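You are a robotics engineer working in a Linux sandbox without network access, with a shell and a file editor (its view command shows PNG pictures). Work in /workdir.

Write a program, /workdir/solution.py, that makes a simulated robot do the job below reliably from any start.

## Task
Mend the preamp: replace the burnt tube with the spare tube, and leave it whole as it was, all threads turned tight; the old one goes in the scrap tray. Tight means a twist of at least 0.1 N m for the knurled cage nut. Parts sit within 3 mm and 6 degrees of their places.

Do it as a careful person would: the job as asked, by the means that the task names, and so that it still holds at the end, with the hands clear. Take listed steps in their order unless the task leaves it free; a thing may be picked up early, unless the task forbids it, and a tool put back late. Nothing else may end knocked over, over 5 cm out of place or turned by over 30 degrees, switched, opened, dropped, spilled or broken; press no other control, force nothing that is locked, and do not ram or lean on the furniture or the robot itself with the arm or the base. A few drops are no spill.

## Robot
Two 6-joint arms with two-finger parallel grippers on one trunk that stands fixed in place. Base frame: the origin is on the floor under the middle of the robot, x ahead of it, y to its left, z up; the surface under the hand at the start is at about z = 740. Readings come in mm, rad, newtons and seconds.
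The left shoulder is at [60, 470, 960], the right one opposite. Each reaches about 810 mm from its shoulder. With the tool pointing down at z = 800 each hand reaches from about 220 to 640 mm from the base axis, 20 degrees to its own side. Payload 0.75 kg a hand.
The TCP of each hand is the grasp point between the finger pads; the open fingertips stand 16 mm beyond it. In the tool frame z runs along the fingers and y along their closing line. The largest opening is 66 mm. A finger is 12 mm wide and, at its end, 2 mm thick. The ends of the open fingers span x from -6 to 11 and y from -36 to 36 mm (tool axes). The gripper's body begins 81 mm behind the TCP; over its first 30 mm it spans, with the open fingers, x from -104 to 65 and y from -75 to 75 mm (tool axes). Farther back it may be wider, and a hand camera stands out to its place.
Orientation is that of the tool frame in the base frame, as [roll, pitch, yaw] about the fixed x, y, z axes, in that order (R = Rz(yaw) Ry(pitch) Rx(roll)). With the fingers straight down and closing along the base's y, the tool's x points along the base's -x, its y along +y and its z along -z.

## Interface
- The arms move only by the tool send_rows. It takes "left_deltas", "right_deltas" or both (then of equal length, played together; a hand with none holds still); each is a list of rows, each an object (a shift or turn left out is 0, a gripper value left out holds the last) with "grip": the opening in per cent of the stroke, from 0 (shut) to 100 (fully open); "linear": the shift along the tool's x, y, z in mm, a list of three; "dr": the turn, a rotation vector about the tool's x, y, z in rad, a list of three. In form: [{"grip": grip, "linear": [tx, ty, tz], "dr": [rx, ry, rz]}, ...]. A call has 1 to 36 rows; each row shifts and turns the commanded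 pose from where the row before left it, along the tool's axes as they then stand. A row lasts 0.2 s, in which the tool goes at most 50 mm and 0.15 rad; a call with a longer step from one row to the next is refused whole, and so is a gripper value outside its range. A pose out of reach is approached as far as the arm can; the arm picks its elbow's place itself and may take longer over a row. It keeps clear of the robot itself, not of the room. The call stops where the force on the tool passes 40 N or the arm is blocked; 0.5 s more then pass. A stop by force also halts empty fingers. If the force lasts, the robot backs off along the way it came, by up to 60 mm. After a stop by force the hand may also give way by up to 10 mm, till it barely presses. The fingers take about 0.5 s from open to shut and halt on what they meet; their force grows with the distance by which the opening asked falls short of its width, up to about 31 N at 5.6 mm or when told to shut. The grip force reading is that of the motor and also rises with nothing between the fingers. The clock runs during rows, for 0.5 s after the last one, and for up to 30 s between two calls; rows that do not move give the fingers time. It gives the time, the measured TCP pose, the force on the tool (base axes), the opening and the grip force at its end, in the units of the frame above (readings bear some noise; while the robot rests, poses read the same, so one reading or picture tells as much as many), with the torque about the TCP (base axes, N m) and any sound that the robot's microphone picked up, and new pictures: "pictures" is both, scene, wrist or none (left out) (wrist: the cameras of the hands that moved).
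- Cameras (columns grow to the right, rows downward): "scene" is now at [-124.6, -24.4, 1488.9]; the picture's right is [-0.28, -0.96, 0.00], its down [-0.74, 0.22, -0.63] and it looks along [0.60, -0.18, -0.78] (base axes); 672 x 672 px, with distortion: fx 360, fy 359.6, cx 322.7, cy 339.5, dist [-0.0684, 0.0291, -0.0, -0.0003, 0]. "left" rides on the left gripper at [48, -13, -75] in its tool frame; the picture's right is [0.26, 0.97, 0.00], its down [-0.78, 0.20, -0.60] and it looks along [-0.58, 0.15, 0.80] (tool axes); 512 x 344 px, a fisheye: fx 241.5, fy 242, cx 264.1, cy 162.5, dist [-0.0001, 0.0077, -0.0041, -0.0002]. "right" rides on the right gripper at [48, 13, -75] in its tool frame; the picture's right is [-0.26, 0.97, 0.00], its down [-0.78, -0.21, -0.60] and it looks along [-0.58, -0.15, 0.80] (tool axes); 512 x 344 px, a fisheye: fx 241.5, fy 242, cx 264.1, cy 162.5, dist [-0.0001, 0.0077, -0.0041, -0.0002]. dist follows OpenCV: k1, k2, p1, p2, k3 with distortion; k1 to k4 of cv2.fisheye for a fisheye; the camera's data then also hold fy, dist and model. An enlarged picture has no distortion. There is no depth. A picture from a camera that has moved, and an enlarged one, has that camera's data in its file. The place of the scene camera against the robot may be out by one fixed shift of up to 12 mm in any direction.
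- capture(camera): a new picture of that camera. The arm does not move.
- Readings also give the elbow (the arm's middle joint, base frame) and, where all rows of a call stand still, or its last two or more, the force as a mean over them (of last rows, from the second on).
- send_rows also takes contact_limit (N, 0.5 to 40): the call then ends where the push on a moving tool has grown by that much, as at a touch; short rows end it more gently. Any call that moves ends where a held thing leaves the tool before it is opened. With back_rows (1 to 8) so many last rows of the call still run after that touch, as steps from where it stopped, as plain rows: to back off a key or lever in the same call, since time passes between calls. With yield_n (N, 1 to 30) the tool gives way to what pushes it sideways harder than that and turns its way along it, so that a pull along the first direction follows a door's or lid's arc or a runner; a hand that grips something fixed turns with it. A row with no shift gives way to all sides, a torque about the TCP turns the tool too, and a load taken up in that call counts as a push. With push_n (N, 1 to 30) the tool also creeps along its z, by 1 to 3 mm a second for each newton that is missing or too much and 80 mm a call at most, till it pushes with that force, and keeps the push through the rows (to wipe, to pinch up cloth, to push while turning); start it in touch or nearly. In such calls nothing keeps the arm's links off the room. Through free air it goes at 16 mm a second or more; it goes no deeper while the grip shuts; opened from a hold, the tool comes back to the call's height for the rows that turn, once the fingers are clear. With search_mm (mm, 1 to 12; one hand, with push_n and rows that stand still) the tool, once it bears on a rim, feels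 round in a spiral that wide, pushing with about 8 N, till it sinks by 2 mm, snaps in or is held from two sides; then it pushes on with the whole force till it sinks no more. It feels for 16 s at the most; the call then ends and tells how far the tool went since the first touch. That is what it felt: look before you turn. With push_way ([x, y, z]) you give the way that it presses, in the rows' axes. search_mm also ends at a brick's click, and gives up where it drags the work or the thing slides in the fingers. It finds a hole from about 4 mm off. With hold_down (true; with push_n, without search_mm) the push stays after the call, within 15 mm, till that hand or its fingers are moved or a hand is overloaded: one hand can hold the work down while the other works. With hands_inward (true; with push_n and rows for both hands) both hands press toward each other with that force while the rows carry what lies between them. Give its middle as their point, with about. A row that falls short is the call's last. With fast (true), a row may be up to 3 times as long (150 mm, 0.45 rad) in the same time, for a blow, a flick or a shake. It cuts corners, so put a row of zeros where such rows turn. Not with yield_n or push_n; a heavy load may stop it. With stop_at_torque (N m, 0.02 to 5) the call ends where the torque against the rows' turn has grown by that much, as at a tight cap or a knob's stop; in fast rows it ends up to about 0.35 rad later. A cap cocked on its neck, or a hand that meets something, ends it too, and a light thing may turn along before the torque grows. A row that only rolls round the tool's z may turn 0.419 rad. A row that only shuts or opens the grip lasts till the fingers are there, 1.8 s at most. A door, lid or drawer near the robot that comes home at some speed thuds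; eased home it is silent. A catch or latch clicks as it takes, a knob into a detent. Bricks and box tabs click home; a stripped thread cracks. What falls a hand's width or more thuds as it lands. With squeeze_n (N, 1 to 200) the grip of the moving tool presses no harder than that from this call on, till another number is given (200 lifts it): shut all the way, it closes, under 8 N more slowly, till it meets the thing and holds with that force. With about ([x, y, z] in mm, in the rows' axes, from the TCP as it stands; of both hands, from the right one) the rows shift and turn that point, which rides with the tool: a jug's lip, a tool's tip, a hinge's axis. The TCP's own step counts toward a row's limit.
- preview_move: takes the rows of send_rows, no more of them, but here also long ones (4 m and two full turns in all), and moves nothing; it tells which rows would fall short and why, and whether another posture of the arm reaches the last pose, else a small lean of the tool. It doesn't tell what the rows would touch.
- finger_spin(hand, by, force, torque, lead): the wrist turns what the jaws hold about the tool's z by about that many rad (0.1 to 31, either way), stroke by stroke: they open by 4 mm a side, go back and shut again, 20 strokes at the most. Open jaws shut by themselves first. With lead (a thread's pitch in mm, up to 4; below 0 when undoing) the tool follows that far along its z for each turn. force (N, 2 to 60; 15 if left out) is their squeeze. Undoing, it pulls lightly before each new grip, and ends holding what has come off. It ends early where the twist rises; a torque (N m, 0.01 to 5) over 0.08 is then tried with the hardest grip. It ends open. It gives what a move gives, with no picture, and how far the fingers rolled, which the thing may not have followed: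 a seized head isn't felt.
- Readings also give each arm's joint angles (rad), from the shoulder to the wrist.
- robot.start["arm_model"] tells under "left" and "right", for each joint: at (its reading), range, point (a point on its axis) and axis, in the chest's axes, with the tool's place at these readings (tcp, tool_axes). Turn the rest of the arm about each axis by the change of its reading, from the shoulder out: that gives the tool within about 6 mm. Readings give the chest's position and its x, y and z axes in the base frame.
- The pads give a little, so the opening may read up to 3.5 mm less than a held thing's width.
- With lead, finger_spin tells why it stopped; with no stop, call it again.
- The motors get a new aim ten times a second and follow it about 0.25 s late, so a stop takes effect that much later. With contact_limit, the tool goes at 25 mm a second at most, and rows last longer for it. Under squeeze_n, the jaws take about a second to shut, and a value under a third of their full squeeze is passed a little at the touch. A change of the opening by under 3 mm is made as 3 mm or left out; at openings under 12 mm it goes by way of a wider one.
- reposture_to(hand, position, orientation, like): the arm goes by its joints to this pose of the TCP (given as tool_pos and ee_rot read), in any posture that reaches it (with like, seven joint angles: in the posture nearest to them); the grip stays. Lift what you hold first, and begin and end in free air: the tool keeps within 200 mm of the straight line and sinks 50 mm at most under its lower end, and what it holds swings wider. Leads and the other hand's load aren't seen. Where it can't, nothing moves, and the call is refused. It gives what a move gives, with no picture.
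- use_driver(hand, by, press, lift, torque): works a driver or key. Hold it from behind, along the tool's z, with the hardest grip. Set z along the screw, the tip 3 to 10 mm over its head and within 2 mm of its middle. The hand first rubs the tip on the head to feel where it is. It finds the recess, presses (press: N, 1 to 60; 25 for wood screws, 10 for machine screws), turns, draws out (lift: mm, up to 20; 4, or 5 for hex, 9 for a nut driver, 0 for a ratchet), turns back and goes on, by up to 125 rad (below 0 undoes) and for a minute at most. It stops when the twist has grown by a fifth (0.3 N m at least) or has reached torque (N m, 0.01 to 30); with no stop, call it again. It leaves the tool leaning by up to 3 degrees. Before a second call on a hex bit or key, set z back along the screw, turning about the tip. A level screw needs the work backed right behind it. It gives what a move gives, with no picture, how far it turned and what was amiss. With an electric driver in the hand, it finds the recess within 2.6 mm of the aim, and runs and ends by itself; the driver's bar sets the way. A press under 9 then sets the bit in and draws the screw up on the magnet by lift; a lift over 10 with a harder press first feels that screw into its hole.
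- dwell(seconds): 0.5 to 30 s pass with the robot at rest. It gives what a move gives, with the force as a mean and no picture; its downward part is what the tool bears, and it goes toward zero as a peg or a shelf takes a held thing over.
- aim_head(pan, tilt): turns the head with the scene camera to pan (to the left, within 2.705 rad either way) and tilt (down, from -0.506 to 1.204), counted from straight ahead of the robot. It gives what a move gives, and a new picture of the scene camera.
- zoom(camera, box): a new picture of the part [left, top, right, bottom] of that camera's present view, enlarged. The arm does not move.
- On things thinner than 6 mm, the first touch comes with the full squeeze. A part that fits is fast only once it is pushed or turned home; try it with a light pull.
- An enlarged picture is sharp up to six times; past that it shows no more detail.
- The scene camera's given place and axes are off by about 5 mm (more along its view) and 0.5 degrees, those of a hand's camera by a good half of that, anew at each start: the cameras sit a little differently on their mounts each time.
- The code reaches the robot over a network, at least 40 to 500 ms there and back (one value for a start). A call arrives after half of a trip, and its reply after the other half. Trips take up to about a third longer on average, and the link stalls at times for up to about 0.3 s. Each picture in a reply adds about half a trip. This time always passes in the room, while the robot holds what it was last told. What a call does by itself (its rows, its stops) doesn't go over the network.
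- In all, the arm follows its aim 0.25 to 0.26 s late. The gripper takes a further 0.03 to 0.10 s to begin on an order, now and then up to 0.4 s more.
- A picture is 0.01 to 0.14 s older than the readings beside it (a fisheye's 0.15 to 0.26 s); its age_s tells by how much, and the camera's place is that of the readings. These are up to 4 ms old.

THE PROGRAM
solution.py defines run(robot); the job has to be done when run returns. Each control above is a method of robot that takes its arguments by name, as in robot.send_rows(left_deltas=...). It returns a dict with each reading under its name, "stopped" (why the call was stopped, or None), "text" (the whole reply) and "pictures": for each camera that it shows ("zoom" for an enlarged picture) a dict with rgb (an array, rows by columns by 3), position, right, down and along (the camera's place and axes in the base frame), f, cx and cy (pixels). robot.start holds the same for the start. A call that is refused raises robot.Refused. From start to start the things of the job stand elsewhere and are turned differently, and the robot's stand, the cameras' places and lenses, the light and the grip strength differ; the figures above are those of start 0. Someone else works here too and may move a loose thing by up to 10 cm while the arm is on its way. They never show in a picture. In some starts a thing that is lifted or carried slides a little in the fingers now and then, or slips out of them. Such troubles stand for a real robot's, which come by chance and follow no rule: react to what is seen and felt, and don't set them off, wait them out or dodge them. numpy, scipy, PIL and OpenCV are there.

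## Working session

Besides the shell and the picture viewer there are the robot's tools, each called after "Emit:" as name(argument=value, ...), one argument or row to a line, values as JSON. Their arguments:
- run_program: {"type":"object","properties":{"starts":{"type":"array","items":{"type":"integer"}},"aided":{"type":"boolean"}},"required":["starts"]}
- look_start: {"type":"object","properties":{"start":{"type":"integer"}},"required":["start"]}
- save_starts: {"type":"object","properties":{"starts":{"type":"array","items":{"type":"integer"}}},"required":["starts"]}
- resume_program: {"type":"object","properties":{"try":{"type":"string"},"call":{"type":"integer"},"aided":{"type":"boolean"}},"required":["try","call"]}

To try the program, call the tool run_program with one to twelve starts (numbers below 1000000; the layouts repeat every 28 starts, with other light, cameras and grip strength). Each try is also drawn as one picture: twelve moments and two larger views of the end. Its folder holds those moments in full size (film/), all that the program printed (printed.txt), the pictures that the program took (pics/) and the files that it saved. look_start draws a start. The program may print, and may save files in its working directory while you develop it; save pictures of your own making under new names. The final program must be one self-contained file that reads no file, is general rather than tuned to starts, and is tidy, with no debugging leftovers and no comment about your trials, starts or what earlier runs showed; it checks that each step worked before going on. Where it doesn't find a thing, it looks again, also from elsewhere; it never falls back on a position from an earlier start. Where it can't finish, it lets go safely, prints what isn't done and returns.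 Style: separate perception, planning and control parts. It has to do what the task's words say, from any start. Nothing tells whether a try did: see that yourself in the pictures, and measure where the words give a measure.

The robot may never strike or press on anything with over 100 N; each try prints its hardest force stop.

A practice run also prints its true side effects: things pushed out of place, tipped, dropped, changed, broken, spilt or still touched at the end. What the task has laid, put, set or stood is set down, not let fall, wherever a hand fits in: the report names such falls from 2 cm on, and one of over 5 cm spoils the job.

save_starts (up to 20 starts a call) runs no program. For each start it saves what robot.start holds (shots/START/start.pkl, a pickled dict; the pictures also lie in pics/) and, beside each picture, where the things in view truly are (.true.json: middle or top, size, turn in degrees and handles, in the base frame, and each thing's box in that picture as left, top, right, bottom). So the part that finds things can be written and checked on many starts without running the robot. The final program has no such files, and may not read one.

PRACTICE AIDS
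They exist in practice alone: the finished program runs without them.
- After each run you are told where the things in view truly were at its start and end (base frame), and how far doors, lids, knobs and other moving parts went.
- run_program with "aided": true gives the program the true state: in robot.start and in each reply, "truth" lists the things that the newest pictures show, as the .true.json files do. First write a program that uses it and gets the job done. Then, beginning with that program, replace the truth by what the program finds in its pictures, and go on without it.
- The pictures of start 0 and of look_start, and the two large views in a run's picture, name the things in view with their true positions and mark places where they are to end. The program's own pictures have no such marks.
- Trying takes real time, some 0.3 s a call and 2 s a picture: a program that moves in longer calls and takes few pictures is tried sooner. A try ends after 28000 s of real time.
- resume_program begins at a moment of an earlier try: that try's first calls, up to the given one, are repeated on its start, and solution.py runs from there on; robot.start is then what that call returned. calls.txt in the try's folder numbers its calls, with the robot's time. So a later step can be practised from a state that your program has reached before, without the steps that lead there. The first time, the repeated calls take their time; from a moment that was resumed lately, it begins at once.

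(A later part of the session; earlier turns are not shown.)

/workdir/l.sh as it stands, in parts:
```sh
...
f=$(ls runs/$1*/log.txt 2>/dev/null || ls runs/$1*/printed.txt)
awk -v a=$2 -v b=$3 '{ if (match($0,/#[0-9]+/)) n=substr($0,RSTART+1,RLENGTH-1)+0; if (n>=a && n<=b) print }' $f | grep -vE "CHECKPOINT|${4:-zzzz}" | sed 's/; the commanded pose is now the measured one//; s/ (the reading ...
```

```bash
cd /workdir && sed -n 443,620p runs/035_start2/log.txt | grep -v CHECKPOINT | sed 's/; the commanded pose is now the measured one//; s/ (the readings are from after the stop)//; s/  */ /g' | cut -c1-175
```

```text
===== fasten right nut
 fit#518 lay_by_picture n=104 s=0.86 [ 4. -2.1 -0.9] [ 1.3 1.2 -2.9]
 #518 t760 search scrap tray True [scrap tray: est-true [-1.7 -1.2 0. ] tilt 0.0/0 yaw 57.0/-123.0 true [490.0, -152.0, 753.0]]
 #518 t760 plan_carry right nut r 0.7: [ 350. -103. 756.] lean 0 az -180 camdn e1.6 r0.1 -> [ 320. -162. 756.] lean 0 az -180 camdn e1.9 r0.1
 #520 t767 go left [ 250. 550. 1080.] miss [ 1.1 1.3 -0.7] [-0.4 -0.1 0.1] q [-0.31 -0.47 1.96 -0.05 1.7 -0.36]
 #521 t771 go right [ 350. -103. 811.] miss [ 1.6 0.7 -0.1] [ 0.1 -0.5 -0.1] q [ 0.85 0.58 1.59 0.07 1. -0.73]
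 fit#523 lay_by_picture n=93 s=0.55 [-0.4 0.8 2.2] [-1.1 -0.3 0.5]
 fit#523 lay_by_picture n=93 s=0.55 [-0.4 0.8 2.2] [-1.1 -0.3 0.5]
 fit#523 register n=92 s=0.53 [0.1 0.6 1.2] [-0.1 -0.1 0.1]
 #523 t772 locate True [right nut: est-true [-0.9 2.1 0. ] tilt 0.0/0 yaw 0.5/179.0 true [352.0, -113.0, 746.0]]
 #524 t773 glide True miss [ 3.3 -0.8 0.2] [-0.1 -0.4 0.2] F [ 0.9 -0.8 5. ]
 fit#526 register n=97 s=0.53 [ 0.1 -0.3 0.9] [-0.1 -0. 0. ]
 #526 t774 locate True [right nut: est-true [-0.8 2.1 0. ] tilt 0.0/0 yaw 0.5/179.0 true [352.0, -113.0, 746.0]]
 #527 t776 glide True miss [ 0.4 -2. -0.4] [-0.3 -0.3 -0.3] F [-8.5 -9.4 6. ]
 #530 t779 settle [ 0.2 0.5 -0.8] [ 0.6 -0.1 0.5]
 #531 t780 clasp open 19.0 sq 21.1 [right nut: est-true [-0.8 2.1 0. ] tilt 0.0/0 yaw 0.5/179.0 true [352.0, -113.0, 746.0]]
 #532 t782 glide True miss [-0.8 -1.4 -2. ] [-0.3 0.2 -0.2] F [ 1.2 2.3 -8. ]
 fit#534 fitted n=56 s=0.51 [ 0.3 1. -0.6] [ 0.3 -0.1 -0. ]
 wide n=58 s=0.52 [ 0.3 1.9 -0.9] [-7. -0.3 -0.1]
 #534 t784 measure_hold True open 19.0 [right nut: est-true [-1.1 3.1 -0.8] tilt 0.9/1 yaw 90.7/180.0 true [354.0, -111.0, 793.0]]
 #535 t790 go right [453. -21. 928.] miss [1.5 0.2 3.1] [ 0.3 -0.5 -0. ] q [ 0.81 0.82 0.74 0.07 1.45 -2.8 ]
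 fit#537 fitted n=54 s=0.76 [-0.1 -0.1 0.2] [ 0.1 -0.2 -0. ]
 #537 t791 measure_hold True open 19.0 [right nut: est-true [-1.2 0.1 -1.9] tilt 8.6/8 yaw -154.0/-64.0 true [455.0, -29.0, 916.0]]
 fit#538 register n=418 s=0.83 [ 0.1 0.1 -0.1] [-0. 0. 0.1]
 #539 t793 glide True miss [-1.5 -1.7 0.2] [-0. 0.3 -0.1] F [-19.9 -22.3 -4.2]
 fit#541 fitted n=57 s=0.95 [ 0.1 -0.1 0.3] [0.1 0.1 0. ]
 #541 t794 measure_hold True open 19.0 [right nut: est-true [-0.9 -0.6 -1.1] tilt 7.7/7 yaw -154.0/-64.0 true [458.0, -26.0, 896.0]]
 fit#542 register n=317 s=0.85 [-0. -0.4 -0.4] [-0.1 -0. 0. ]
 #549 t801 settle [-0.8 -0.4 0.5] [ 0.1 -0.1 0.2]
 #550 t803 glide True miss [-0.4 0.5 -2.7] [-0. 0.3 -0.3] F [-6.5 -8.1 6.5]
 #551 t804 press [-0. -0. -5.] -> 5.6 open 19.0 F [-11.4 -11. 6.9]
 #552 t811 roll -5.61 -> -2.79 open 19.0 T -0.12 pos [447.17 -20.56 892.3 ]
 #553 t812 press [0. 0. 3.] -> 9.6 open 19.0 F [-0.4 -1.6 -7.9]
 #554 t814 press [0. 0. 3.] -> 12.2 open 19.0 F [ 6.8 6.5 -3.2]
 #555 t817 roll 5.59 -> 2.79 open 19.0 T -0.01 pos [446.96 -17.23 912.31]
 #556 t818 glide True miss [ 1.4 2.1 -0.2] [ 0.3 -0.2 -0.1] F [-9.4 -8.6 1.5]
 fit#558 fitted n=58 s=0.37 [-0.7 0.8 0.1] [-0.9 1.4 -0.2]
 wide n=57 s=0.68 [2.4 0.8 6.3] [-4.9 9.8 0.5]
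 #558 t819 measure_hold True open 19.0 [right nut: est-true [-0.8 -0.3 -0.4] tilt 5.3/6 yaw -153.5/-66.0 true [457.0, -30.0, 901.0]]
 fit#559 register n=315 s=0.86 [-0.3 -0.1 -0.3] [-0.1 0. -0. ]
 #566 t827 settle [-1.1 0. 0.7] [ 0.6 -0.1 0. ]
 #567 t829 glide True miss [-0.7 0.5 -3.3] [ 0.1 0. -0.1] F [21.7 25.2 1. ]
 #568 t830 press [-0. -0. -6.5] -> 1.4 open 19.0 F [-2.7 0.5 12.8]
 #569 send_rows: stopped in row 24 (right hand): the torque grew by the amount asked []
 #569 t838 roll -5.60 -> -2.51 open 19.0 T 0.03 pos [458.43 -40.75 885.5 ]
 #570 t839 press [0. 0. 3.] -> 12.3 open 19.0 F [11.3 10.9 -3.8]
 #571 t843 roll 5.30 -> 2.80 open 19.0 T 0.03 pos [460.6 -38.17 895.89]
 #572 t844 glide True miss [-0.1 0.2 1. ] [-0.2 0.4 -0.5] F [-17.6 -19.8 -3.2]
 fit#574 fitted n=55 s=0.46 [ 0.1 0.1 -0.4] [-0.2 1.3 0.1]
 wide n=53 s=0.63 [-1.6 0. -5. ] [-0.6 0.4 -0. ]
 #574 t845 measure_hold True open 19.0 [right nut: est-true [-2.9 -0.4 -6.1] tilt 5.2/9 yaw -153.0/-67.0 true [458.0, -27.0, 895.0]]
 fit#575 register n=307 s=0.47 [ 5.2 -3.5 -2.2] [-0. -0.2 -0.3]
 #582 t853 settle [0.4 0.9 3. ] [ 0.8 -0.6 0. ]
 #583 t854 glide True miss [-1.3 -0.8 -4.2] [-0.6 0.4 0.1] F [22.8 22.5 3.6]
 #584 t856 press [-0. -0. -8.] -> 0.5 open 19.0 F [12. 12.6 26.1]
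 #585 send_rows: stopped in row 24 (right hand): the force on the tool passed its limit at 40 N []
 #585 t861 roll -5.60 -> -2.27 open 19.0 T 0.01 pos [454.62 -34.48 889.66]
 #586 t862 press [0. 0. 3.] -> 17.8 open 19.0 F [16.6 17.5 -0.5]
 #587 t866 roll 5.07 -> 2.79 open 19.0 T 0.03 pos [459.44 -32.36 908.2 ]
 #588 t866 glide True miss [-2.5 1.3 -5.4] [-0.3 0.6 0.5] F [-19. -20.6 -3.4]
 fit#590 fitted n=55 s=0.56 [-0.1 -0. -0.2] [ 0.6 -0.2 -0. ]
 wide n=57 s=0.62 [-1.3 -0. -3.1] [ 1.4 -2.7 -0.2]
 #590 t868 measure_hold True open 19.0 [right nut: est-true [-3.5 0.2 -6.7] tilt 4.8/9 yaw -154.0/-68.0 true [463.0, -29.0, 907.0]]
 fit#591 register n=350 s=0.48 [ 5.6 -0.9 -1.8] [-0. -0.3 -0.3]
 #598 t876 settle [ 0.6 -0.6 3. ] [ 0.4 -0.7 -0.3]
 #599 t877 glide True miss [-0.4 -0.1 -3.8] [-0.4 0.4 0.4] F [20.2 22.5 3. ]
 #600 t878 press [-0. -0. -8.] -> 0.2 open 19.0 F [-0.3 -0.2 19.5]
 #601 t885 roll -5.59 -> -2.76 open 19.0 T -0.45 pos [456.38 -36.12 885.18]
 #602 t886 press [0. 0. 3.] -> 11.2 open 19.0 F [14. 13.1 -2. ]
 #603 t890 roll 5.56 -> 2.79 open 19.0 T 0.01 pos [459.54 -33.28 896.85]
 #604 t891 glide True miss [-0.4 0.1 3.1] [ 0.1 -0.4 0. ] F [-19.9 -21.1 -4.2]
 fit#606 fitted n=55 s=0.53 [-0.1 -0. -0.1] [ 0.5 -0.3 -0. ]
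 wide n=55 s=0.55 [-1. -0. -2.4] [ 1.3 -2.5 -0.2]
 #606 t892 measure_hold True open 19.0 [right nut: est-true [-4.4 0.4 -6.6] tilt 5.5/10 yaw -153.5/-68.0 true [461.0, -28.0, 898.0]]
 fit#607 register n=318 s=0.45 [ 6.4 1.9 -1.5] [-0.1 -0.3 -0.5]
Setback while trying to screw the right nut tight: the preamp is not where it was.
===== recover
 #609 t902 go right [ 250. -550. 1080.] miss [ 1.7 0.5 -0.3] [0.4 0.7 0.2] q [-0.46 -0.46 1.95 0.06 1.67 -0.47]
 fit#613 find_preamp n=811 s=0.73 [-2.3 -5. -0.1] [ 0. 0.2 -0.4]
 #613 t904 find_preamp True [465.48 83.35 740. ] yaw -0.43 offset [-1.56 8.47 0. ] fix [-6.7 6.8 7.1] [-0.5 -0.5 0. ]
===== fasten right nut
 fit#615 lay_by_picture n=104 s=0.87 [ 3.9 -2.1 -0.7] [ 1.3 1. -2.9]
 #615 t904 search scrap tray True 
 #616 t914 go right [464. -7. 926.] miss [-0.1 0.2 -0.2] [-0.2 -0.4 -0. ] q [ 0.81 0.82 0.74 0.07 1.35 -2.81]
 fit#618 fitted n=53 s=0.56 [-0.2 -0. 0.1] [ 0. -0. -0.]
 wide n=55 s=0.78 [ 1.4 -0.5 5.2] [-0.9 2.8 0.4]
 #618 t915 measure_hold True open 19.0 [right nut: est-true [-2.4 0.1 -1.4] tilt 6.6/8 yaw -152.8/-67.0 true [471.0, -13.0, 924.0]]
 fit#619 register n=455 s=0.78 [-1.2 0.2 -0. ] [-0.1 0. -0.1]
 #620 t918 glide True miss [ 0.5 -0.2 5.4] [ 0.3 -0.2 0.2] F [-13.8 -16.5 -3.4]
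 fit#622 fitted n=55 s=0.73 [ 0.1 -0. 0.4] [0.1 0.2 0. ]
 #622 t919 measure_hold True open 19.0 [right nut: est-true [-2.7 0.1 -0.5] tilt 6.1/7 yaw -152.9/-67.0 true [468.0, -13.0, 890.0]]
 fit#623 register n=300 s=0.85 [-0. 0.4 0.1] [-0. 0. 0.1]
 #630 t926 settle [0.8 0.8 4.2] [ 0.5 -0.1 -0.3]
 #631 t928 glide True miss [ 0.6 0.8 -2.9] [ 0. -0.1 0.1] F [-2.3 -2.8 4.9]
 #632 t929 press [-0. -0. -5.] -> 0.5 open 19.0 F [17.4 18.7 20. ]
 #633 send_rows: stopped in row 19 (right hand): the force on the tool passed its limit at 40 N []
 #633 t933 roll -5.60 -> -0.94 open 19.0 T 0.04 pos [465.5 -20.57 890.35]
 #634 t937 roll -1.86 -> -2.76 open 19.0 T -0.42 pos [464.69 -34.32 884.54]
 #635 t938 press [0. 0. 3.] -> 11.4 open 19.0 F [ 1.3 -0.7 -7.9]
 #636 t942 roll 5.56 -> 2.79 open 19.0 T -0.03 pos [464.21 -30.27 899. ]
 #637 t943 glide True miss [ 3.8 -0.1 4.8] [ 0.6 -0.6 -0.4] F [6.1 5. 4.8]
 fit#639 fitted n=54 s=0.63 [0.1 0. 0.2] [0.1 0. 0. ]
 #639 t944 measure_hold True open 19.0 [right nut: est-true [-2.3 0. -0.9] tilt 6.4/7 yaw -152.3/-67.0 true [464.0, -13.0, 891.0]]
 fit#640 register n=306 s=0.81 [ 2.1 2.8 -0. ] [ 0. -0. 0.2]
 #645 t950 settle [-0.2 0.1 0.9] [ 0.3 -0.2 0. ]
 #646 t951 glide True miss [-1.2 -1.3 -3.3] [-0.5 0.5 0. ] F [11.6 10.8 11.6]
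 #647 t952 press [-0. -0. -6.5] -> 0.1 open 19.0 F [-4.7 -3.8 14. ]
 #648 send_rows: stopped in row 16 (right hand): the force on the tool passed its limit at 40 N []
 #648 t957 roll -5.60 -> -0.28 open 19.0 T 0.04 pos [472.34 -16.79 892.15]
 #649 send_rows: stopped in row 9 (right hand): the force on the tool passed its limit at 40 N []
 #649 t961 roll -2.52 -> -1.58 open 19.0 T -0.01 pos [464.66 -22.62 889.32]
 #650 t963 roll -1.22 -> -2.77 open 19.0 T -0.53 pos [461.34 -33.86 884.31]
 #651 t964 press [0. 0. 3.] -> 5.3 open 19.0 F [ 2.1 1.1 -7.6]
 #652 t966 press [0. 0. 3.] -> 15.6 open 19.0 F [23.3 23.3 1.6]
 #653 t969 roll 5.56 -> 2.79 open 19.0 T 0.02 pos [466.28 -29.46 908.44]
 #654 t971 glide True miss [ 0.6 -0.6 1.6] [ 0.3 -0.2 -0.4] F [2.7 3.2 5.6]
 fit#656 fitted n=55 s=0.67 [-0.2 -0.2 0.3] [ 0.7 -1.5 -0.1]
 #656 t972 measure_hold True open 19.0 [right nut: est-true [-3.1 0.3 -0.8] tilt 5.6/6 yaw -152.5/-67.0 true [468.0, -13.0, 894.0]]
 fit#657 register n=316 s=0.81 [ 2.3 2.8 -0.1] [ 0. -0. 0.2]
 #664 t979 settle [-0.8 -0.2 -2. ] [-0.4 0.4 0.2]
 #665 t981 glide True miss [-0.8 -1.6 -3.7] [-0.5 0.4 -0.7] F [-2.4 -1.8 5.8]
 #666 t982 press [-0. -0. -8.] -> 0.5 open 18.8 F [13.7 16.5 25.8]
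 #667 send_rows: stopped in row 20 (right hand): the force on the tool passed its limit at 40 N []
 #667 t986 roll -5.61 -> -1.14 open 18.8 T -0.05 pos [471.17 -20.28 889.94]
 #668 t990 roll -1.66 -> -2.76 open 18.8 T -0.45 pos [470.36 -34.15 882.95]
 #669 t991 press [0. 0. 3.] -> 20.4 open 18.8 F [23.1 22.9 1.5]
 #670 t995 roll 5.55 -> 2.81 open 18.8 T 0.05 pos [475.97 -30.57 909.47]
 #671 t996 glide True miss [-1.5 0.4 -1.7] [-0.5 -0.2 0.1] F [4. 2.8 5.1]
 fit#673 fitted n=55 s=0.79 [0.1 0. 0.3] [ 0.3 -1. -0.1]
 #673 t998 measure_hold True open 18.8 [right nut: est-true [-3.1 0.2 -0.3] tilt 6.1/6 yaw -153.1/-68.0 true [471.0, -13.0, 896.0]]
 fit#674 register n=333 s=0.82 [3. 3.4 0.1] [ 0.1 -0.1 0.1]
 #679 t1003 settle [-0.1 -0.1 -0.9] [ 0.2 -0.1 0.2]
 #680 t1004 glide True miss [-0.9 -0.6 -3.6] [-0.5 0.5 0.2] F [ 4.3 6.4 10.1]
 #681 t1006 press [-0. -0. -8.] -> 0.2 open 18.8 F [ 5.1 6.4 18.9]
 #682 send_rows: stopped in row 21 (right hand): the force on the tool passed its limit at 40 N []
 #682 t1011 roll -5.60 -> -1.52 open 18.8 T 0.01 pos [468.7 -18.3 889.03]
 #683 t1014 roll -1.28 -> -2.76 open 18.8 T -0.43 pos [466.95 -31.02 884.71]
 #684 t1016 press [0. 0. 3.] -> 17.7 open 18.8 F [ 1.7 0.7 -7.4]
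 #685 t1019 roll 5.56 -> 2.79 open 18.8 T 0.00 pos [470.88 -27.5 905.45]
 #686 t1021 glide True miss [-1.2 -0.4 -6.2] [-0.4 0.4 -0.2] F [-4.3 -6. 1.6]
 fit#688 fitted n=53 s=0.58 [0.1 0.1 0.1] [ 0.1 -0.5 -0.1]
 wide n=55 s=0.60 [0.2 0.1 0.1] [ 0.7 -1.4 -0.1]
 #688 t1022 measure_hold True open 18.8 [right nut: est-true [-2.8 -0.5 -0.7] tilt 6.1/6 yaw -152.9/-67.0 true [471.0, -11.0, 902.0]]
 fit#689 register n=381 s=0.75 [5.1 5.7 0. ] [ 0.2 -0.2 -0. ]
 #696 t1030 settle [1.1 1.2 2. ] [ 0.5 -0.2 0.4]
 #697 t1031 glide True miss [-0.1 -1.4 -4.1] [-0.1 0.1 -0.2] F [-19.5 -20.5 -0.5]
 #698 t1032 press [ -0. -0. -10.] -> 0.6 open 18.8 F [-15.9 -18. 19.6]
 #699 send_rows: stopped in row 21 (right hand): the force on the tool passed its limit at 48 N []
 #699 t1039 roll -5.60 -> -1.45 open 18.8 T -0.07 pos [469.71 -16.93 889.11]
 #700 t1041 roll -1.35 -> -2.76 open 18.8 T -0.52 pos [468.69 -30.42 882.63]
 #701 t1043 press [0. 0. 3.] -> 22.1 open 18.8 F [ 1.7 1.7 -5.6]
 #702 t1046 roll 5.56 -> 2.79 open 18.8 T 0.00 pos [474.18 -26.17 911.38]
Setback while trying to screw the right nut tight: the thread of the right nut does not take.
===== recover
 #703 t1054 go right [ 250. -550. 1080.] miss [ 0.7 0.9 -2.2] [-0.8 1.7 -0.1] q [-0.48 -0.45 1.94 0.09 1.67 -0.49]
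 fit#707 find_preamp n=799 s=0.74 [-1.8 -3.4 -0.1] [-0.1 0. 1.1]
 #707 t1057 find_preamp True [474.14 91.76 740. ] yaw 1.10 offset [-1.56 8.47 0. ] fix [-7.3 5.3 6.5] [-0.4 -0.5 -0. ]
===== fasten right nut
 fit#709 lay_by_picture n=104 s=0.87 [ 3.7 -2. -0.9] [ 1.4 1. -3. ]
 #709 t1057 search scrap tray True 
Setback while trying to screw the right nut tight: there is no place for the right nut.
===== recover
 fit#713 find_preamp n=799 s=0.73 [-1.9 -3.5 0. ] [-0. 0. 1.1]
 #713 t1062 find_preamp True [474.13 91.7 740. ] yaw 1.08 offset [-1.56 8.47 0. ] fix [-7.3 4.9 6.4] [-0.4 -0.6 -0. ]
===== fasten right nut
 fit#715 lay_by_picture n=104 s=0.87 [ 3.5 -2. -0.8] [ 1.4 1. -3. ]
 #715 t1062 search scrap tray True 
Setback while trying to screw the right nut tight: there is no place for the right nut.
===== leave
The right hand is not clear: there is no place for the right nut.
```

```bash
cd /workdir && cat f.py && python f.py 035_start2 3 520 541 542 558 559 574 575 && sed -n 332,442p runs/035_start2/log.txt | grep -vE "CHECKPOINT|wind |fit#|settle" | sed 's/; the commanded pose is now the measured one//; s/ (the readings are from after the stop)//; s/  */ /g' | cut -c1-165 | head -40
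```

```text
import sys,glob,os
from PIL import Image
# python f.py RUN cols size n n n
run=glob.glob(f'/workdir/runs/{sys.argv[1]}*')[0]; cols=int(sys.argv[2]); S=int(sys.argv[3])
ims=[Image.open(f'{run}/fit{int(n):03}.jpg') for n in sys.argv[4:] if os.path.exists(f'{run}/fit{int(n):03}.jpg')]
ims=[i.resize((S,int(i.height*S/i.width)),Image.LANCZOS) for i in ims]; H=max(i.height for i in ims)
M=Image.new('RGB',(S*cols,H*(-(-len(ims)//cols))))
for k,i in enumerate(ims): M.paste(i,(k%cols*S,k//cols*H))
M.save('/workdir/pics/m.png')
===== fasten left nut
 #388 t569 search scrap tray True [scrap tray: est-true [-1.5 -1.3 0. ] tilt 0.0/0 yaw 57.0/-123.0 true [490.0, -152.0, 753.0]]
 #388 t569 plan_carry left nut l 0.5: [320. 77. 756.] lean 0 az -180 camdn e1.5 r-0.0 -> [320. 165. 756.] lean 0 az -180 camdn e1.8 r-0.0
 #390 t577 go left [320. 77. 811.] miss [-1.9 1. -0.8] [ 0.1 0.4 -0.2] q [ 1. 0.64 1.47 -0.05 1.07 -0.09]
 #392 t578 locate True [left nut: est-true [ 0.3 -3.1 0. ] tilt 0.0/0 yaw -60.1/-176.0 true [322.0, 72.0, 746.0]]
 #393 t580 glide True miss [-1.3 -0.3 -0.8] [ 0.2 0. -0.1] F [ 0.3 -3. 4.8]
 #395 t581 locate True [left nut: est-true [ 0.1 -3.1 0. ] tilt 0.0/0 yaw -60.1/-176.0 true [322.0, 72.0, 746.0]]
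 #396 t583 glide True miss [-0.9 -0.1 -0.6] [-0. 0.3 -0.1] F [-7.9 11.4 5.1]
 #398 t585 clasp open 18.8 sq 20.9 [left nut: est-true [ 0.1 -4.1 -1. ] tilt 0.0/0 yaw -60.1/-175.0 true [322.0, 73.0, 747.0]]
 #399 t587 glide True miss [-2.1 -0.2 -1.5] [-0.2 0.3 -0.2] F [-0.9 0.5 -8.5]
 wide n=56 s=0.60 [ 0.9 -0.8 -0.6] [5. 2.9 0.1]
 #401 t588 measure_hold True open 18.8 [left nut: est-true [ 1.1 -3.5 -0.3] tilt 1.9/0 yaw -59.7/-175.0 true [324.0, 72.0, 792.0]]
 #402 t597 go left [457. 157. 928.] miss [-0.4 0.9 0. ] [ 0.2 -0.1 -0.2] q [ 0.69 0.62 1.09 -0.04 1.47 2.8 ]
 #404 t598 measure_hold True open 18.8 [left nut: est-true [-1.1 0.4 -0.9] tilt 2.0/0 yaw 124.2/9.0 true [460.0, 147.0, 917.0]]
 #406 t599 glide True miss [ 1.1 -0.7 0.6] [-0.1 -0. -0.1] F [ 2.3 -2.6 5.4]
 #408 t600 measure_hold True open 18.8 [left nut: est-true [-0.6 0.2 -1.3] tilt 1.5/1 yaw 123.9/9.0 true [457.0, 149.0, 894.0]]
 #411 t603 glide True miss [-0.5 -0.1 -2.5] [ 0.2 0.3 -0.1] F [ 8.1 -8.2 11.8]
 #412 t605 press [-0. -0. -5.] -> 0.3 open 18.5 F [-7.3 7.2 10.5]
 #413 t612 roll -5.60 -> -2.79 open 18.2 T -0.07 pos [454.88 156.3 895.12]
 #414 t613 press [0. 0. 3.] -> -0.1 open 18.2 F [ 13.9 -12.9 -13.2]
 #415 t614 press [0. 0. 4.5] -> 0.4 open 18.2 F [ -7.9 4.7 -23.4]
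 #416 t615 glide True miss [ 0.1 -0.1 -0.5] [-0.1 0.2 0. ] F [ 19.5 -16.3 -1.5]
 #417 t619 roll 5.59 -> 2.79 open 29.1 T -0.04 pos [454.61 156.94 895.94]
 #427 t628 clasp open 18.5 sq 20.8 [left nut: est-true [ 0.5 -0.3 0.1] tilt 0.0/0 yaw -0.6/55.0 true [457.0, 148.0, 886.0]]
 #428 t633 roll -5.60 -> -2.78 open 18.2 T -0.10 pos [455.2 156.34 891.79]
 #429 t637 roll 5.58 -> 2.79 open 29.4 T 0.02 pos [453.9 156.98 891.52]
 #434 t642 clasp open 18.5 sq 21.1 [left nut: est-true [ 0.5 -0.2 0.2] tilt 0.0/0 yaw -0.6/94.0 true [457.0, 148.0, 885.0]]
 #435 t648 roll -5.60 -> -2.78 open 18.2 T -0.02 pos [455.07 156.37 891.72]
 #436 t652 roll 5.58 -> 2.79 open 29.4 T -0.01 pos [454. 157.45 891.12]
 #443 t659 clasp open 18.5 sq 21.0 [left nut: est-true [ 0.4 -0.3 -0.7] tilt 0.0/0 yaw -0.5/129.0 true [457.0, 148.0, 885.0]]
 #444 t664 roll -5.59 -> -2.79 open 18.2 T -0.03 pos [455.59 156.35 894.22]
 #445 t668 roll 5.59 -> 2.79 open 29.1 T 0.03 pos [454.39 157.62 894.43]
 #451 t673 clasp open 18.5 sq 21.3 [left nut: est-true [ 0.5 -0.3 -0.6] tilt 0.0/0 yaw -0.5/165.0 true [457.0, 148.0, 884.0]]
 #452 t678 roll -5.60 -> -2.79 open 18.2 T -0.01 pos [455.08 156.4 893.52]
 #453 t682 roll 5.59 -> 2.79 open 29.4 T 0.07 pos [454.48 156.42 893.69]
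 #457 t685 clasp open 18.5 sq 21.4 [left nut: est-true [ 0.6 -0.3 -0.5] tilt 0.0/0 yaw -0.5/-160.0 true [457.0, 148.0, 883.0]]
 #458 t689 roll -5.60 -> -2.79 open 18.2 T -0.05 pos [454.98 156.6 891.83]
 #459 t693 roll 5.59 -> 2.79 open 29.1 T -0.05 pos [453.39 156.91 891.9 ]
 #464 t698 clasp open 18.5 sq 21.1 [left nut: est-true [ 0.5 -0.3 -0.3] tilt 0.0/0 yaw -0.4/-124.0 true [457.0, 148.0, 882.0]]
 #465 t700 roll -2.13 -> 0.67 open 18.5 T 0.01 pos [455.46 157.07 892.03]
```

View /workdir/pics/m.png

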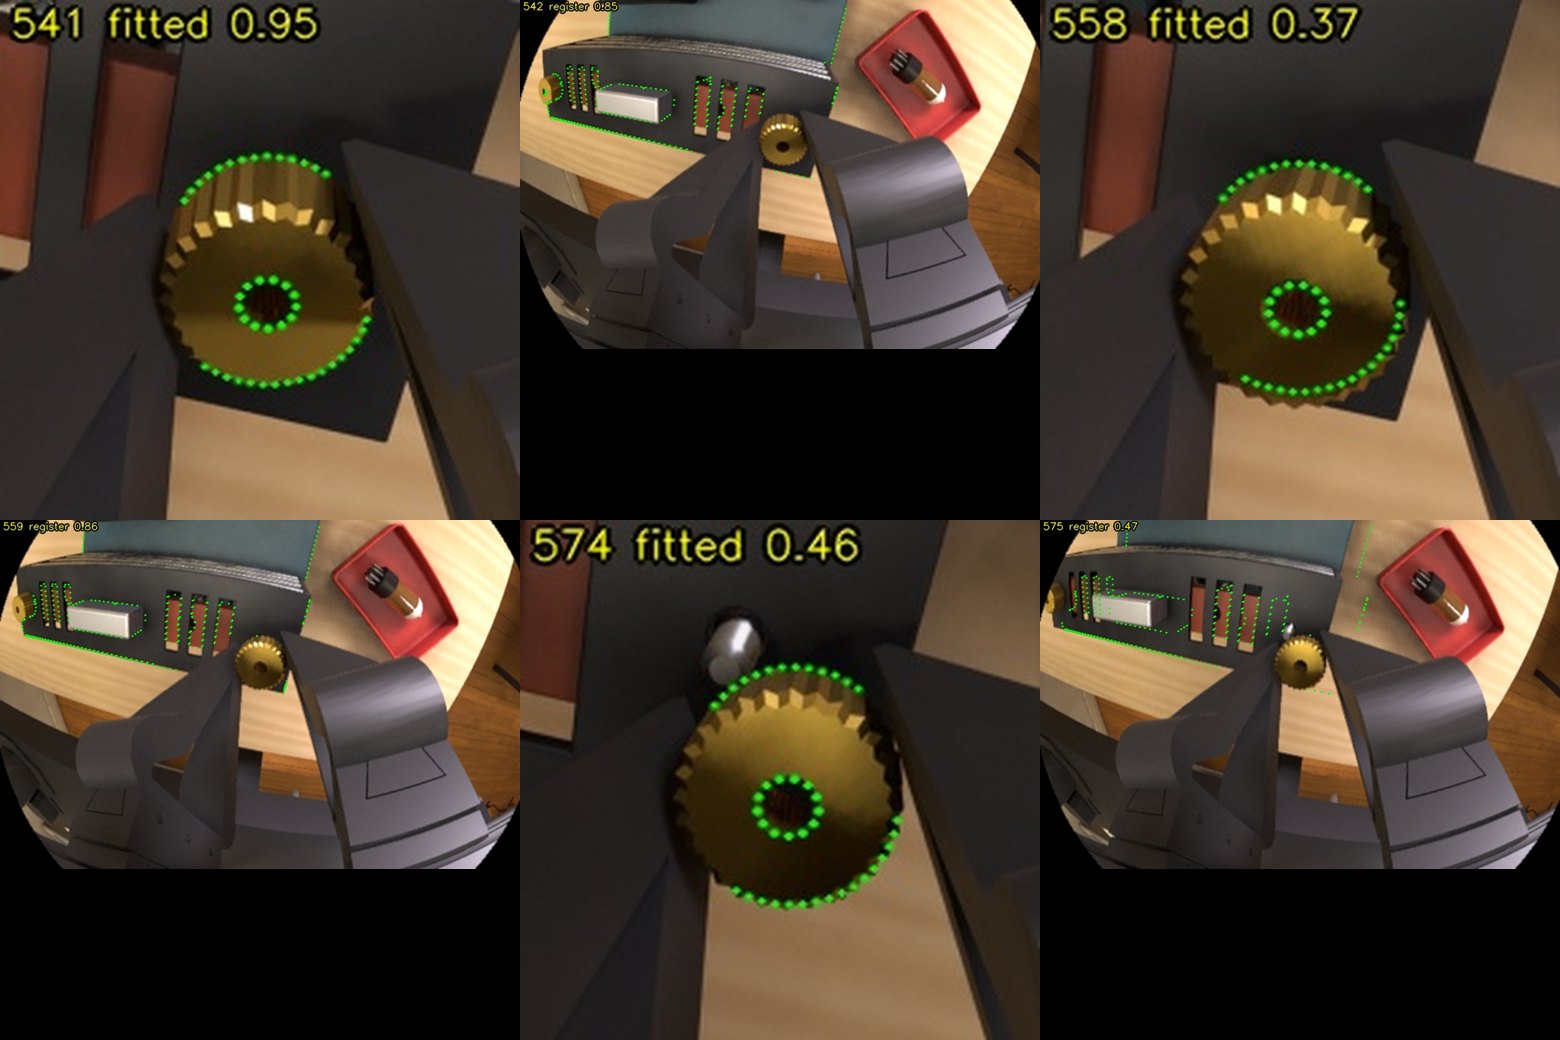

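```bash
cd /workdir && c(){ grep -v CHECKPOINT | sed 's/; the commanded pose is now the measured one//; s/ (the readings are from after the stop)//; s/  */ /g' | cut -c1-${1:-170}; }; a=$(grep -n "===== fit clamp bar" runs/035_start8/log.txt | head -1 | cut -d: -f1); b=$(grep -n "===== fit cage" runs/035_start8/log.txt | head -1 | cut -d: -f1); sed -n "$a,${b}p" runs/035_start8/log.txt | grep -vE "lay_by|locate|  go " | c 150 | tail -n +12
```

```text
 fit#311 fitted n=206 s=0.71 [ 0.1 -0.2 0. ] [-0.4 -0.2 -0.3]
 #311 t617 measure_hold True open 23.0 [clamp bar: est-true [ 1. -1.5 0.2] tilt 0.5/0 yaw -120.3/150.0 true [481.0, 463.0, 790.0]]
 #312 t624 go left [445. 116. 925.] miss [-1. -0.5 -0.2] [-0. 0.3 -0.3] q [0.68 0.58 1.18 0.13 1.27 2.17]
 fit#314 fitted n=203 s=0.76 [-0. -0.2 -0.1] [ 0. -0.4 0. ]
 #314 t626 measure_hold True open 23.0 [clamp bar: est-true [-1. -1.3 -1. ] tilt 0.5/1 yaw -1.0/-91.0 true [456.0, 112.0, 912.0]]
 fit#315 register n=106 s=0.77 [ 0.7 -1. -0.4] [0.1 0. 0.3]
 #316 t628 glide True miss [-1.2 -0.1 0.7] [-0.1 0.4 0.1] F [ 3.8 -2.9 5.3]
 fit#318 fitted n=202 s=0.75 [-0. -0.1 0.1] [ 0. -0.4 -0. ]
 #318 t630 measure_hold True open 23.0 [clamp bar: est-true [-1.1 -1.1 -0.2] tilt 0.7/1 yaw -1.2/-91.0 true [457.0, 111.0, 892.0]]
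 fit#319 register n=92 s=0.76 [ 0.3 -0.3 -0.1] [ 0. -0.1 -0. ]
 #324 t638 settle [-0.3 0.3 2.4] [ 0.1 0.2 -0.1]
 #325 t640 glide True miss [-0.3 0.3 -4. ] [ 0.5 0.3 -0.1] F [ 5.1 -3.2 10.3]
 #326 send_rows: stopped in row 3 (left hand): it sank and bears again, or is held from two sides ['the left tool went since the first touch: [-0.1, 0
 #326 t647 feel_in open 23.0 pos [445.88 115.89 889.8 ]
 #327 t649 glide True miss [-2.1 -0.1 -9.7] [ 0.8 0.7 -1. ] F [-17. 14.6 9.4]
 #328 t650 press [-0. -0. -2.] -> 0.2 open 23.0 F [10.9 -8.5 18. ]
 #329 t652 press [-0. -0. -4.] -> -0.1 open 23.0 F [12.4 -9.2 21.3]
 fit#332 fitted n=198 s=0.69 [-0. 0.5 0.2] [-4.6 -0.3 0.5]
 #332 t655 measure_hold True open 23.0 [clamp bar: est-true [-0.3 -0.4 -0.4] tilt 6.2/6 yaw 0.6/-89.0 true [458.0, 111.0, 878.0]]
 fit#333 register n=83 s=0.70 [-0.3 0.2 -0. ] [0.1 0. 0.1]
 #333 t655 press_home False [ 3.2 0.1 10.1] [-6.2 -0.8 1.6]
 #334 t658 glide True miss [ 0.9 -1.8 5.3] [ 0.2 -0.5 0.2] F [-18.3 15.6 -3.5]
 fit#336 fitted n=198 s=0.78 [ 0. -0.1 0.1] [-0.1 -0.3 0. ]
 #336 t659 measure_hold True open 23.0 [clamp bar: est-true [-0.1 -1.2 -0.5] tilt 0.3/2 yaw -1.2/-91.0 true [454.0, 113.0, 889.0]]
 fit#337 register n=91 s=0.74 [ 0. -0.3 -0.3] [-0. 0. -0.]
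 #342 t667 settle [-0.9 0.2 -0.7] [ 0.1 0.5 -0.1]
 #343 t669 glide True miss [-0.8 0.2 -2.2] [ 0.2 -0. -0.1] F [ 4.9 -3.2 9.5]
 #344 t672 glide True miss [-0.5 -0.6 -9.6] [ 0.3 0.1 -0.2] F [-8.4 8.6 17.2]
 #345 t673 press [-0. -0. -2.] -> -0.2 open 23.0 F [ 3.1 -0.7 17.9]
 #346 t675 press [-0. -0. -4.] -> 0.1 open 23.0 F [ 5.4 -3.8 21.9]
 fit#349 fitted n=190 s=0.80 [0. 0.5 0.2] [-5.9 -0.4 0.1]
 #349 t678 measure_hold True open 23.0 [clamp bar: est-true [-0.1 -0.8 -0.4] tilt 6.3/6 yaw -0.1/-90.0 true [457.0, 111.0, 878.0]]
 fit#350 register n=85 s=0.74 [ 0.2 -0.2 -0.3] [ 0. -0. -0.]
 #350 t678 press_home False [ 1.9 0.1 10.4] [-6.3 -0.7 0.9]
 #351 t681 glide True miss [ 0.4 -0.7 9. ] [-0.3 -0.2 -0. ] F [-18.8 17.5 -4.3]
 fit#353 fitted n=195 s=0.80 [-0. 0. -0.] [-0.9 -0.3 0. ]
 #353 t682 measure_hold True open 23.0 [clamp bar: est-true [-0.7 -1.5 -0.6] tilt 0.5/3 yaw -1.2/-91.0 true [455.0, 112.0, 885.0]]
 fit#354 register n=90 s=0.76 [ 0.2 -0.5 -0.4] [-0. -0. -0.1]
 #358 t689 settle [-0.1 0.5 0. ] [ 0. -0.1 0. ]
 #359 t691 glide True miss [-1.3 0.5 -7.6] [ 0.5 0.5 -0. ] F [-2.4 0.4 12.7]
 #360 send_rows: stopped in row 3 (left hand): it sank and bears again, or is held from two sides ['the left tool went since the first touch: [-0.4, 0
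 #360 t695 feel_in open 23.0 pos [446.32 112.75 893.25]
 #361 t698 glide True miss [ -0.7 -0.2 -11.6] [ 0.5 0.5 -0.4] F [-10.1 10.5 9.7]
 #362 t699 press [-0. -0. -2.] -> 0.2 open 23.0 F [-5.4 6.8 7.3]
 #363 t701 press [-0. -0. -4.] -> 1.0 open 23.0 F [-7.8 6.7 9.9]
 fit#366 fitted n=192 s=0.79 [-0.1 0.5 -0.3] [-5.4 0.1 0. ]
 #366 t704 measure_hold True open 23.0 [clamp bar: est-true [-0.4 -0.7 -0.3] tilt 6.0/7 yaw -0.5/-90.0 true [457.0, 111.0, 878.0]]
 fit#367 register n=91 s=0.75 [ 0.3 -0.2 0. ] [ 0. -0.1 -0.1]
 #367 t704 press_home False [ 1.5 0.1 10.3] [-6. -0.1 0.7]
 #368 t706 glide True miss [-0.3 0.7 1.4] [ 0.3 0. -0.1] F [-20.7 21. -5.6]
 fit#370 fitted n=200 s=0.80 [ 0.1 -0. 0.2] [-0.2 -0.1 0.1]
 #370 t708 measure_hold True open 23.0 [clamp bar: est-true [-0.4 -1. -0.4] tilt 0.4/3 yaw -0.9/-91.0 true [456.0, 110.0, 893.0]]
 fit#371 register n=86 s=0.77 [ 0.3 -0.1 -0.2] [-0. -0. 0.]
 #376 t716 settle [-0.5 0.6 -2.7] [-0. -0. 0.1]
 #377 t718 glide True miss [-0.5 0.3 -3.7] [ 0.3 0.1 -0.2] F [ 4.2 -2.7 9.2]
 #378 send_rows: stopped in row 3 (left hand): it sank and bears again, or is held from two sides ['the left tool went since the first touch: [0.1, 0.
 #378 t723 feel_in open 23.0 pos [446.84 112.03 889.83]
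 #379 t725 glide True miss [ -0.4 0.2 -10.3] [ 0.2 0.5 -0.5] F [-5.5 5.8 5.6]
 #380 t727 press [-0. -0. -2.] -> 0.1 open 23.0 F [-16.8 17.4 -1.6]
 #381 t728 press [-0. -0. -4.] -> 0.3 open 23.0 F [-0.4 1.1 9.1]
 fit#384 fitted n=187 s=0.80 [-0.1 0.5 0. ] [-5.8 -0.1 -0. ]
 #384 t731 measure_hold True open 23.0 [clamp bar: est-true [-0.7 -0.7 -0.4] tilt 6.0/7 yaw -0.7/-90.0 true [457.0, 111.0, 878.0]]
 fit#385 register n=93 s=0.70 [ 0.2 -0.1 -0.1] [ 0. -0. -0.]
 #385 t731 press_home False [ 1.2 0. 10.3] [-6. -0.4 0.4]
Setback while trying to fit the clamp bar: the clamp bar does not go home.
===== recover
 #386 t740 go left [ 250. 550. 1080.] miss [-1. 0.8 -3.6] [0.3 1.1 0.3] q [-0.38 -0.48 1.94 -0. 1.66 -0.42]
 fit#390 find_preamp n=881 s=0.65 [ 1.2 -1. -0.1] [-0.1 0. -1.3]
 #390 t743 find_preamp True [445.17 111.77 740. ] yaw -1.29 offset [-9.4 1.04 0. ] fix [-8.1 -0.3 -4. ] [ 0. -0.6 -0. ]
===== fit clamp bar
 #392 t743 search scrap tray True 
 #393 t752 go left [380. 374. 802.] miss [-0.5 0.2 -1.7] [ 0.5 0.5 -0. ] q [ 0.16 0.32 2.12 0.31 0.76 -2.22]
 fit#395 fitted n=194 s=0.79 [-0.1 -0.4 -0.3] [-0.4 -0.3 -0.1]
 #395 t754 measure_hold True open 23.0 [clamp bar: est-true [ 1.5 -1. -0.8] tilt 1.2/3 yaw 149.9/60.0 true [388.0, 372.0, 791.0]]
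 #396 t756 glide True miss [ 0.6 0.8 -1.5] [0.2 0.1 0.5] F [-11.2 2.6 3.7]
 #397 t758 glide True miss [-0.2 0.5 -2.5] [ 0. -0.1 -0.1] F [-18. 3.3 14.4]
 #399 t762 glide True miss [ 0.1 0.4 -0.1] [-0.1 -0.3 0. ] F [-3.6 0.6 -9.4]
 #399 t762 plan_carry clamp bar l 0.5: [378. 368. 756.] lean 20 az -120 camup e2.2 r-0.6 -> [445. 117. 879.] lean 20 az 89 camup e1.4 r0.3
 #401 t765 go left [378. 368. 811.] miss [-0.1 1.9 0.2] [ 0.4 0.1 -0.5] q [ 0.51 0.29 2.16 -0.53 0.75 -1.21]
 fit#403 register n=220 s=0.76 [ 0. -0. 0.1] [ 0. -0. -0.]
 #404 t770 glide True miss [-1.1 0.8 -0.9] [ 0.3 0.4 -0.1] F [ 2.4 -3.5 4.9]
 fit#406 register n=237 s=0.72 [ 0.3 -0.1 0.2] [-0. -0. 0.]
 #407 t774 glide True miss [-0.1 -0.3 -0. ] [-0.1 -0.2 -0.1] F [-10.4 5. 9. ]
 #407 t774 settle [-0.1 -0.3 -0. ] [-0.1 -0.2 -0.1]
 #408 t775 clasp open 23.0 sq 32.9 [clamp bar: est-true [ 1.2 0.5 -0.5] tilt 0.0/0 yaw 150.2/60.0 true [388.0, 372.0, 745.0]]
 #409 t778 glide True miss [ 0.6 1.1 -0.1] [-0.1 -0.1 0.3] F [-1.1 2.5 -9.6]
 fit#411 fitted n=212 s=0.78 [-0.2 0.1 0.4] [0.2 0.2 0. ]
 #411 t779 measure_hold True open 23.0 [clamp bar: est-true [ 0.8 -0.3 0. ] tilt 0.4/0 yaw 149.8/60.0 true [388.0, 371.0, 790.0]]
 #413 t791 go left [445. 116. 924.] miss [ 0.8 -1.8 1.9] [-0.2 0.1 0.2] q [0.63 0.52 1.33 0.3 1.12 2.03]
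 fit#415 fitted n=208 s=0.80 [ 0. 0. -0.] [-0.2 -0.3 -0. ]
 #415 t792 measure_hold True open 23.0 [clamp bar: est-true [-0.8 -1.5 -0.4] tilt 0.3/1 yaw -1.5/-92.0 true [454.0, 114.0, 910.0]]
 fit#416 register n=89 s=0.71 [ 0.8 -0.6 -0.1] [-0. -0. -0.2]
 #417 t796 glide True miss [ 0.9 -0.5 1.5] [0. 0.1 0. ] F [ 4. -2.9 5.1]
 fit#419 fitted n=208 s=0.78 [0. 0.1 0. ] [-0.1 -0.3 0. ]
 #419 t797 measure_hold True open 23.0 [clamp bar: est-true [-0.9 -1.2 -0.6] tilt 0.3/1 yaw -1.6/-92.0 true [455.0, 112.0, 892.0]]
 fit#420 register n=73 s=0.69 [-0.2 -0.3 -0.1] [-0. -0. 0.]
 #422 t801 settle [ 0.4 -0.2 0.4] [-0.2 -0. 0.3]
 #423 t803 glide True miss [-1. 0.9 -7.3] [0.4 0.5 0.3] F [-0.7 0.2 12.4]
 #424 send_rows: stopped in row 3 (left hand): it sank and bears again, or is held from two sides ['the left tool went since the first touch: [1.5, 0.
 #424 t810 feel_in open 23.0 pos [448.52 114.8 888. ]
 #425 t812 glide True miss [-0.6 -0.4 -9.5] [1. 0.6 0.5] F [-16. 13.9 4.7]
 #426 t814 press [-0. -0. -2.] -> 0.1 open 23.0 F [ 6.9 -4.5 12.3]
 #427 t815 press [-0. -0. -4.] -> -0.1 open 23.0 F [-12.5 7.1 8. ]
 fit#430 fitted n=216 s=0.74 [ 0. -0.2 0.8] [ 6.6 -0.1 -1.2]
 #430 t818 measure_hold True open 23.0 [clamp bar: est-true [-0.2 -0.6 0.1] tilt 5.5/6 yaw -3.5/-94.0 true [459.0, 110.0, 878.0]]
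 fit#431 register n=94 s=0.78 [-0.6 0. 0.4] [-0. 0.1 0.3]
 #431 t818 press_home False [ 4. -0.4 10.2] [ 5.5 -0.8 -2.2]
 #432 t821 glide True miss [-3.6 -0.7 -1.5] [ 0.2 0.4 -0.3] F [ 18.5 -12.2 -2. ]
 fit#434 fitted n=215 s=0.82 [ 0.1 -0.2 -0.1] [ 0.4 -0.2 0. ]
 #434 t822 measure_hold True open 23.0 [clamp bar: est-true [-0.4 -1.1 -0.1] tilt 0.6/2 yaw -1.1/-91.0 true [459.0, 112.0, 895.0]]
 fit#435 register n=76 s=0.65 [ 0. -0.1 -0.2] [ 0. 0. -0.]
 #438 t828 settle [-0.2 0.5 -0. ] [ 0.1 -0. -0.2]
 #439 t830 glide True miss [-2.3 0.9 -7.4] [0.4 0.6 0.5] F [ 3.9 -1.1 14.9]
 #440 send_rows: stopped in row 3 (left hand): it sank and bears again, or is held from two sides ['the left tool went since the first touch: [-0.4, 0
 #440 t840 feel_in open 23.2 pos [447.28 116.15 891.55]
 #441 t843 glide True miss [-0.5 0.3 -9.8] [0.5 1.2 0.6] F [-8.5 7.8 13. ]
 #442 t844 press [-0. -0. -2.] -> -0.0 open 23.2 F [ 0.7 -0.6 13.7]
 #443 t846 press [-0. -0. -4.] -> 0.0 open 23.2 F [-2.3 1.3 15.3]
 fit#446 fitted n=217 s=0.75 [-0. -0.2 0.5] [ 6.2 -0.2 -0.2]
 #446 t848 measure_hold True open 23.2 [clamp bar: est-true [-0.4 -0.6 0.1] tilt 5.7/7 yaw -2.6/-93.0 true [458.0, 110.0, 878.0]]
 fit#447 register n=110 s=0.71 [-0.2 -0. 0.3] [-0. 0. 0.1]
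 #447 t848 press_home False [ 2.7 -0.4 10.3] [ 5.6 -1.4 -1.3]
 #448 t852 glide True miss [-0.7 -0.1 5.6] [-0.6 -0.2 -0.1] F [ 16.8 -11.1 -3.9]
 fit#450 fitted n=216 s=0.79 [ 0. -0. -0.1] [ 0.9 -0.1 0.1]
 #450 t853 measure_hold True open 23.2 [clamp bar: est-true [-0.2 -0.4 -0. ] tilt 1.4/5 yaw -1.1/-91.0 true [456.0, 111.0, 888.0]]
 fit#451 register n=111 s=0.68 [-0.1 0.1 -0.2] [ 0.1 -0. -0.1]
 #453 t857 settle [ 0.4 -0.3 1. ] [ 0.2 -0.2 -0. ]
 #454 t859 glide True miss [ 0.3 -0.2 -0.2] [ 0.1 0. -0.1] F [ 4.7 -2.3 5.3]
 #455 t861 glide True miss [-0.1 0.1 -1.3] [ 0.3 0.3 -0.1] F [ 4.5 -2.2 7. ]
 #456 t863 press [-0. -0. -2.] -> 0.2 open 23.0 F [ 6.9 -4.1 9.8]
 #457 t865 press [-0. -0. -4.] -> -0.0 open 23.0 F [ 6.3 -4. 12.5]
 fit#460 fitted n=204 s=0.76 [ 0. -0.1 -0. ] [ 0.6 -0.3 0.3]
 #460 t868 measure_hold True open 23.0 [clamp bar: est-true [-0.1 -0.9 -0.1] tilt 0.5/4 yaw -1.0/-91.0 true [455.0, 111.0, 869.0]]
 fit#461 register n=137 s=0.68 [0. 0.3 0.3] [-0. 0. 0.1]
 #461 t868 press_home True [-0.3 -0.4 1. ] [-0.3 -0.5 0.3]
 #463 t873 glide True miss [ 1.3 -0.7 3.1] [-0.3 -0.2 0.1] F [-2.7 1.5 -9.5]
 fit#465 register n=219 s=0.80 [-0.3 -0. -0.2] [0. 0. 0.1]
 fit#465 measure_seat n=236 s=0.79 [-0.7 -0.3 0.4] [-0.4 0.1 0.3]
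 #465 t874 measure_seat [-0.7 -0.3 0.4] [-0.4 0.1 0.3] [clamp bar: est-true [ 0.9 -0.8 -0.5] tilt 0.0/0 yaw -1.2/-91.0 true [454.0, 111.0, 868.0]]
===== fit cage
```

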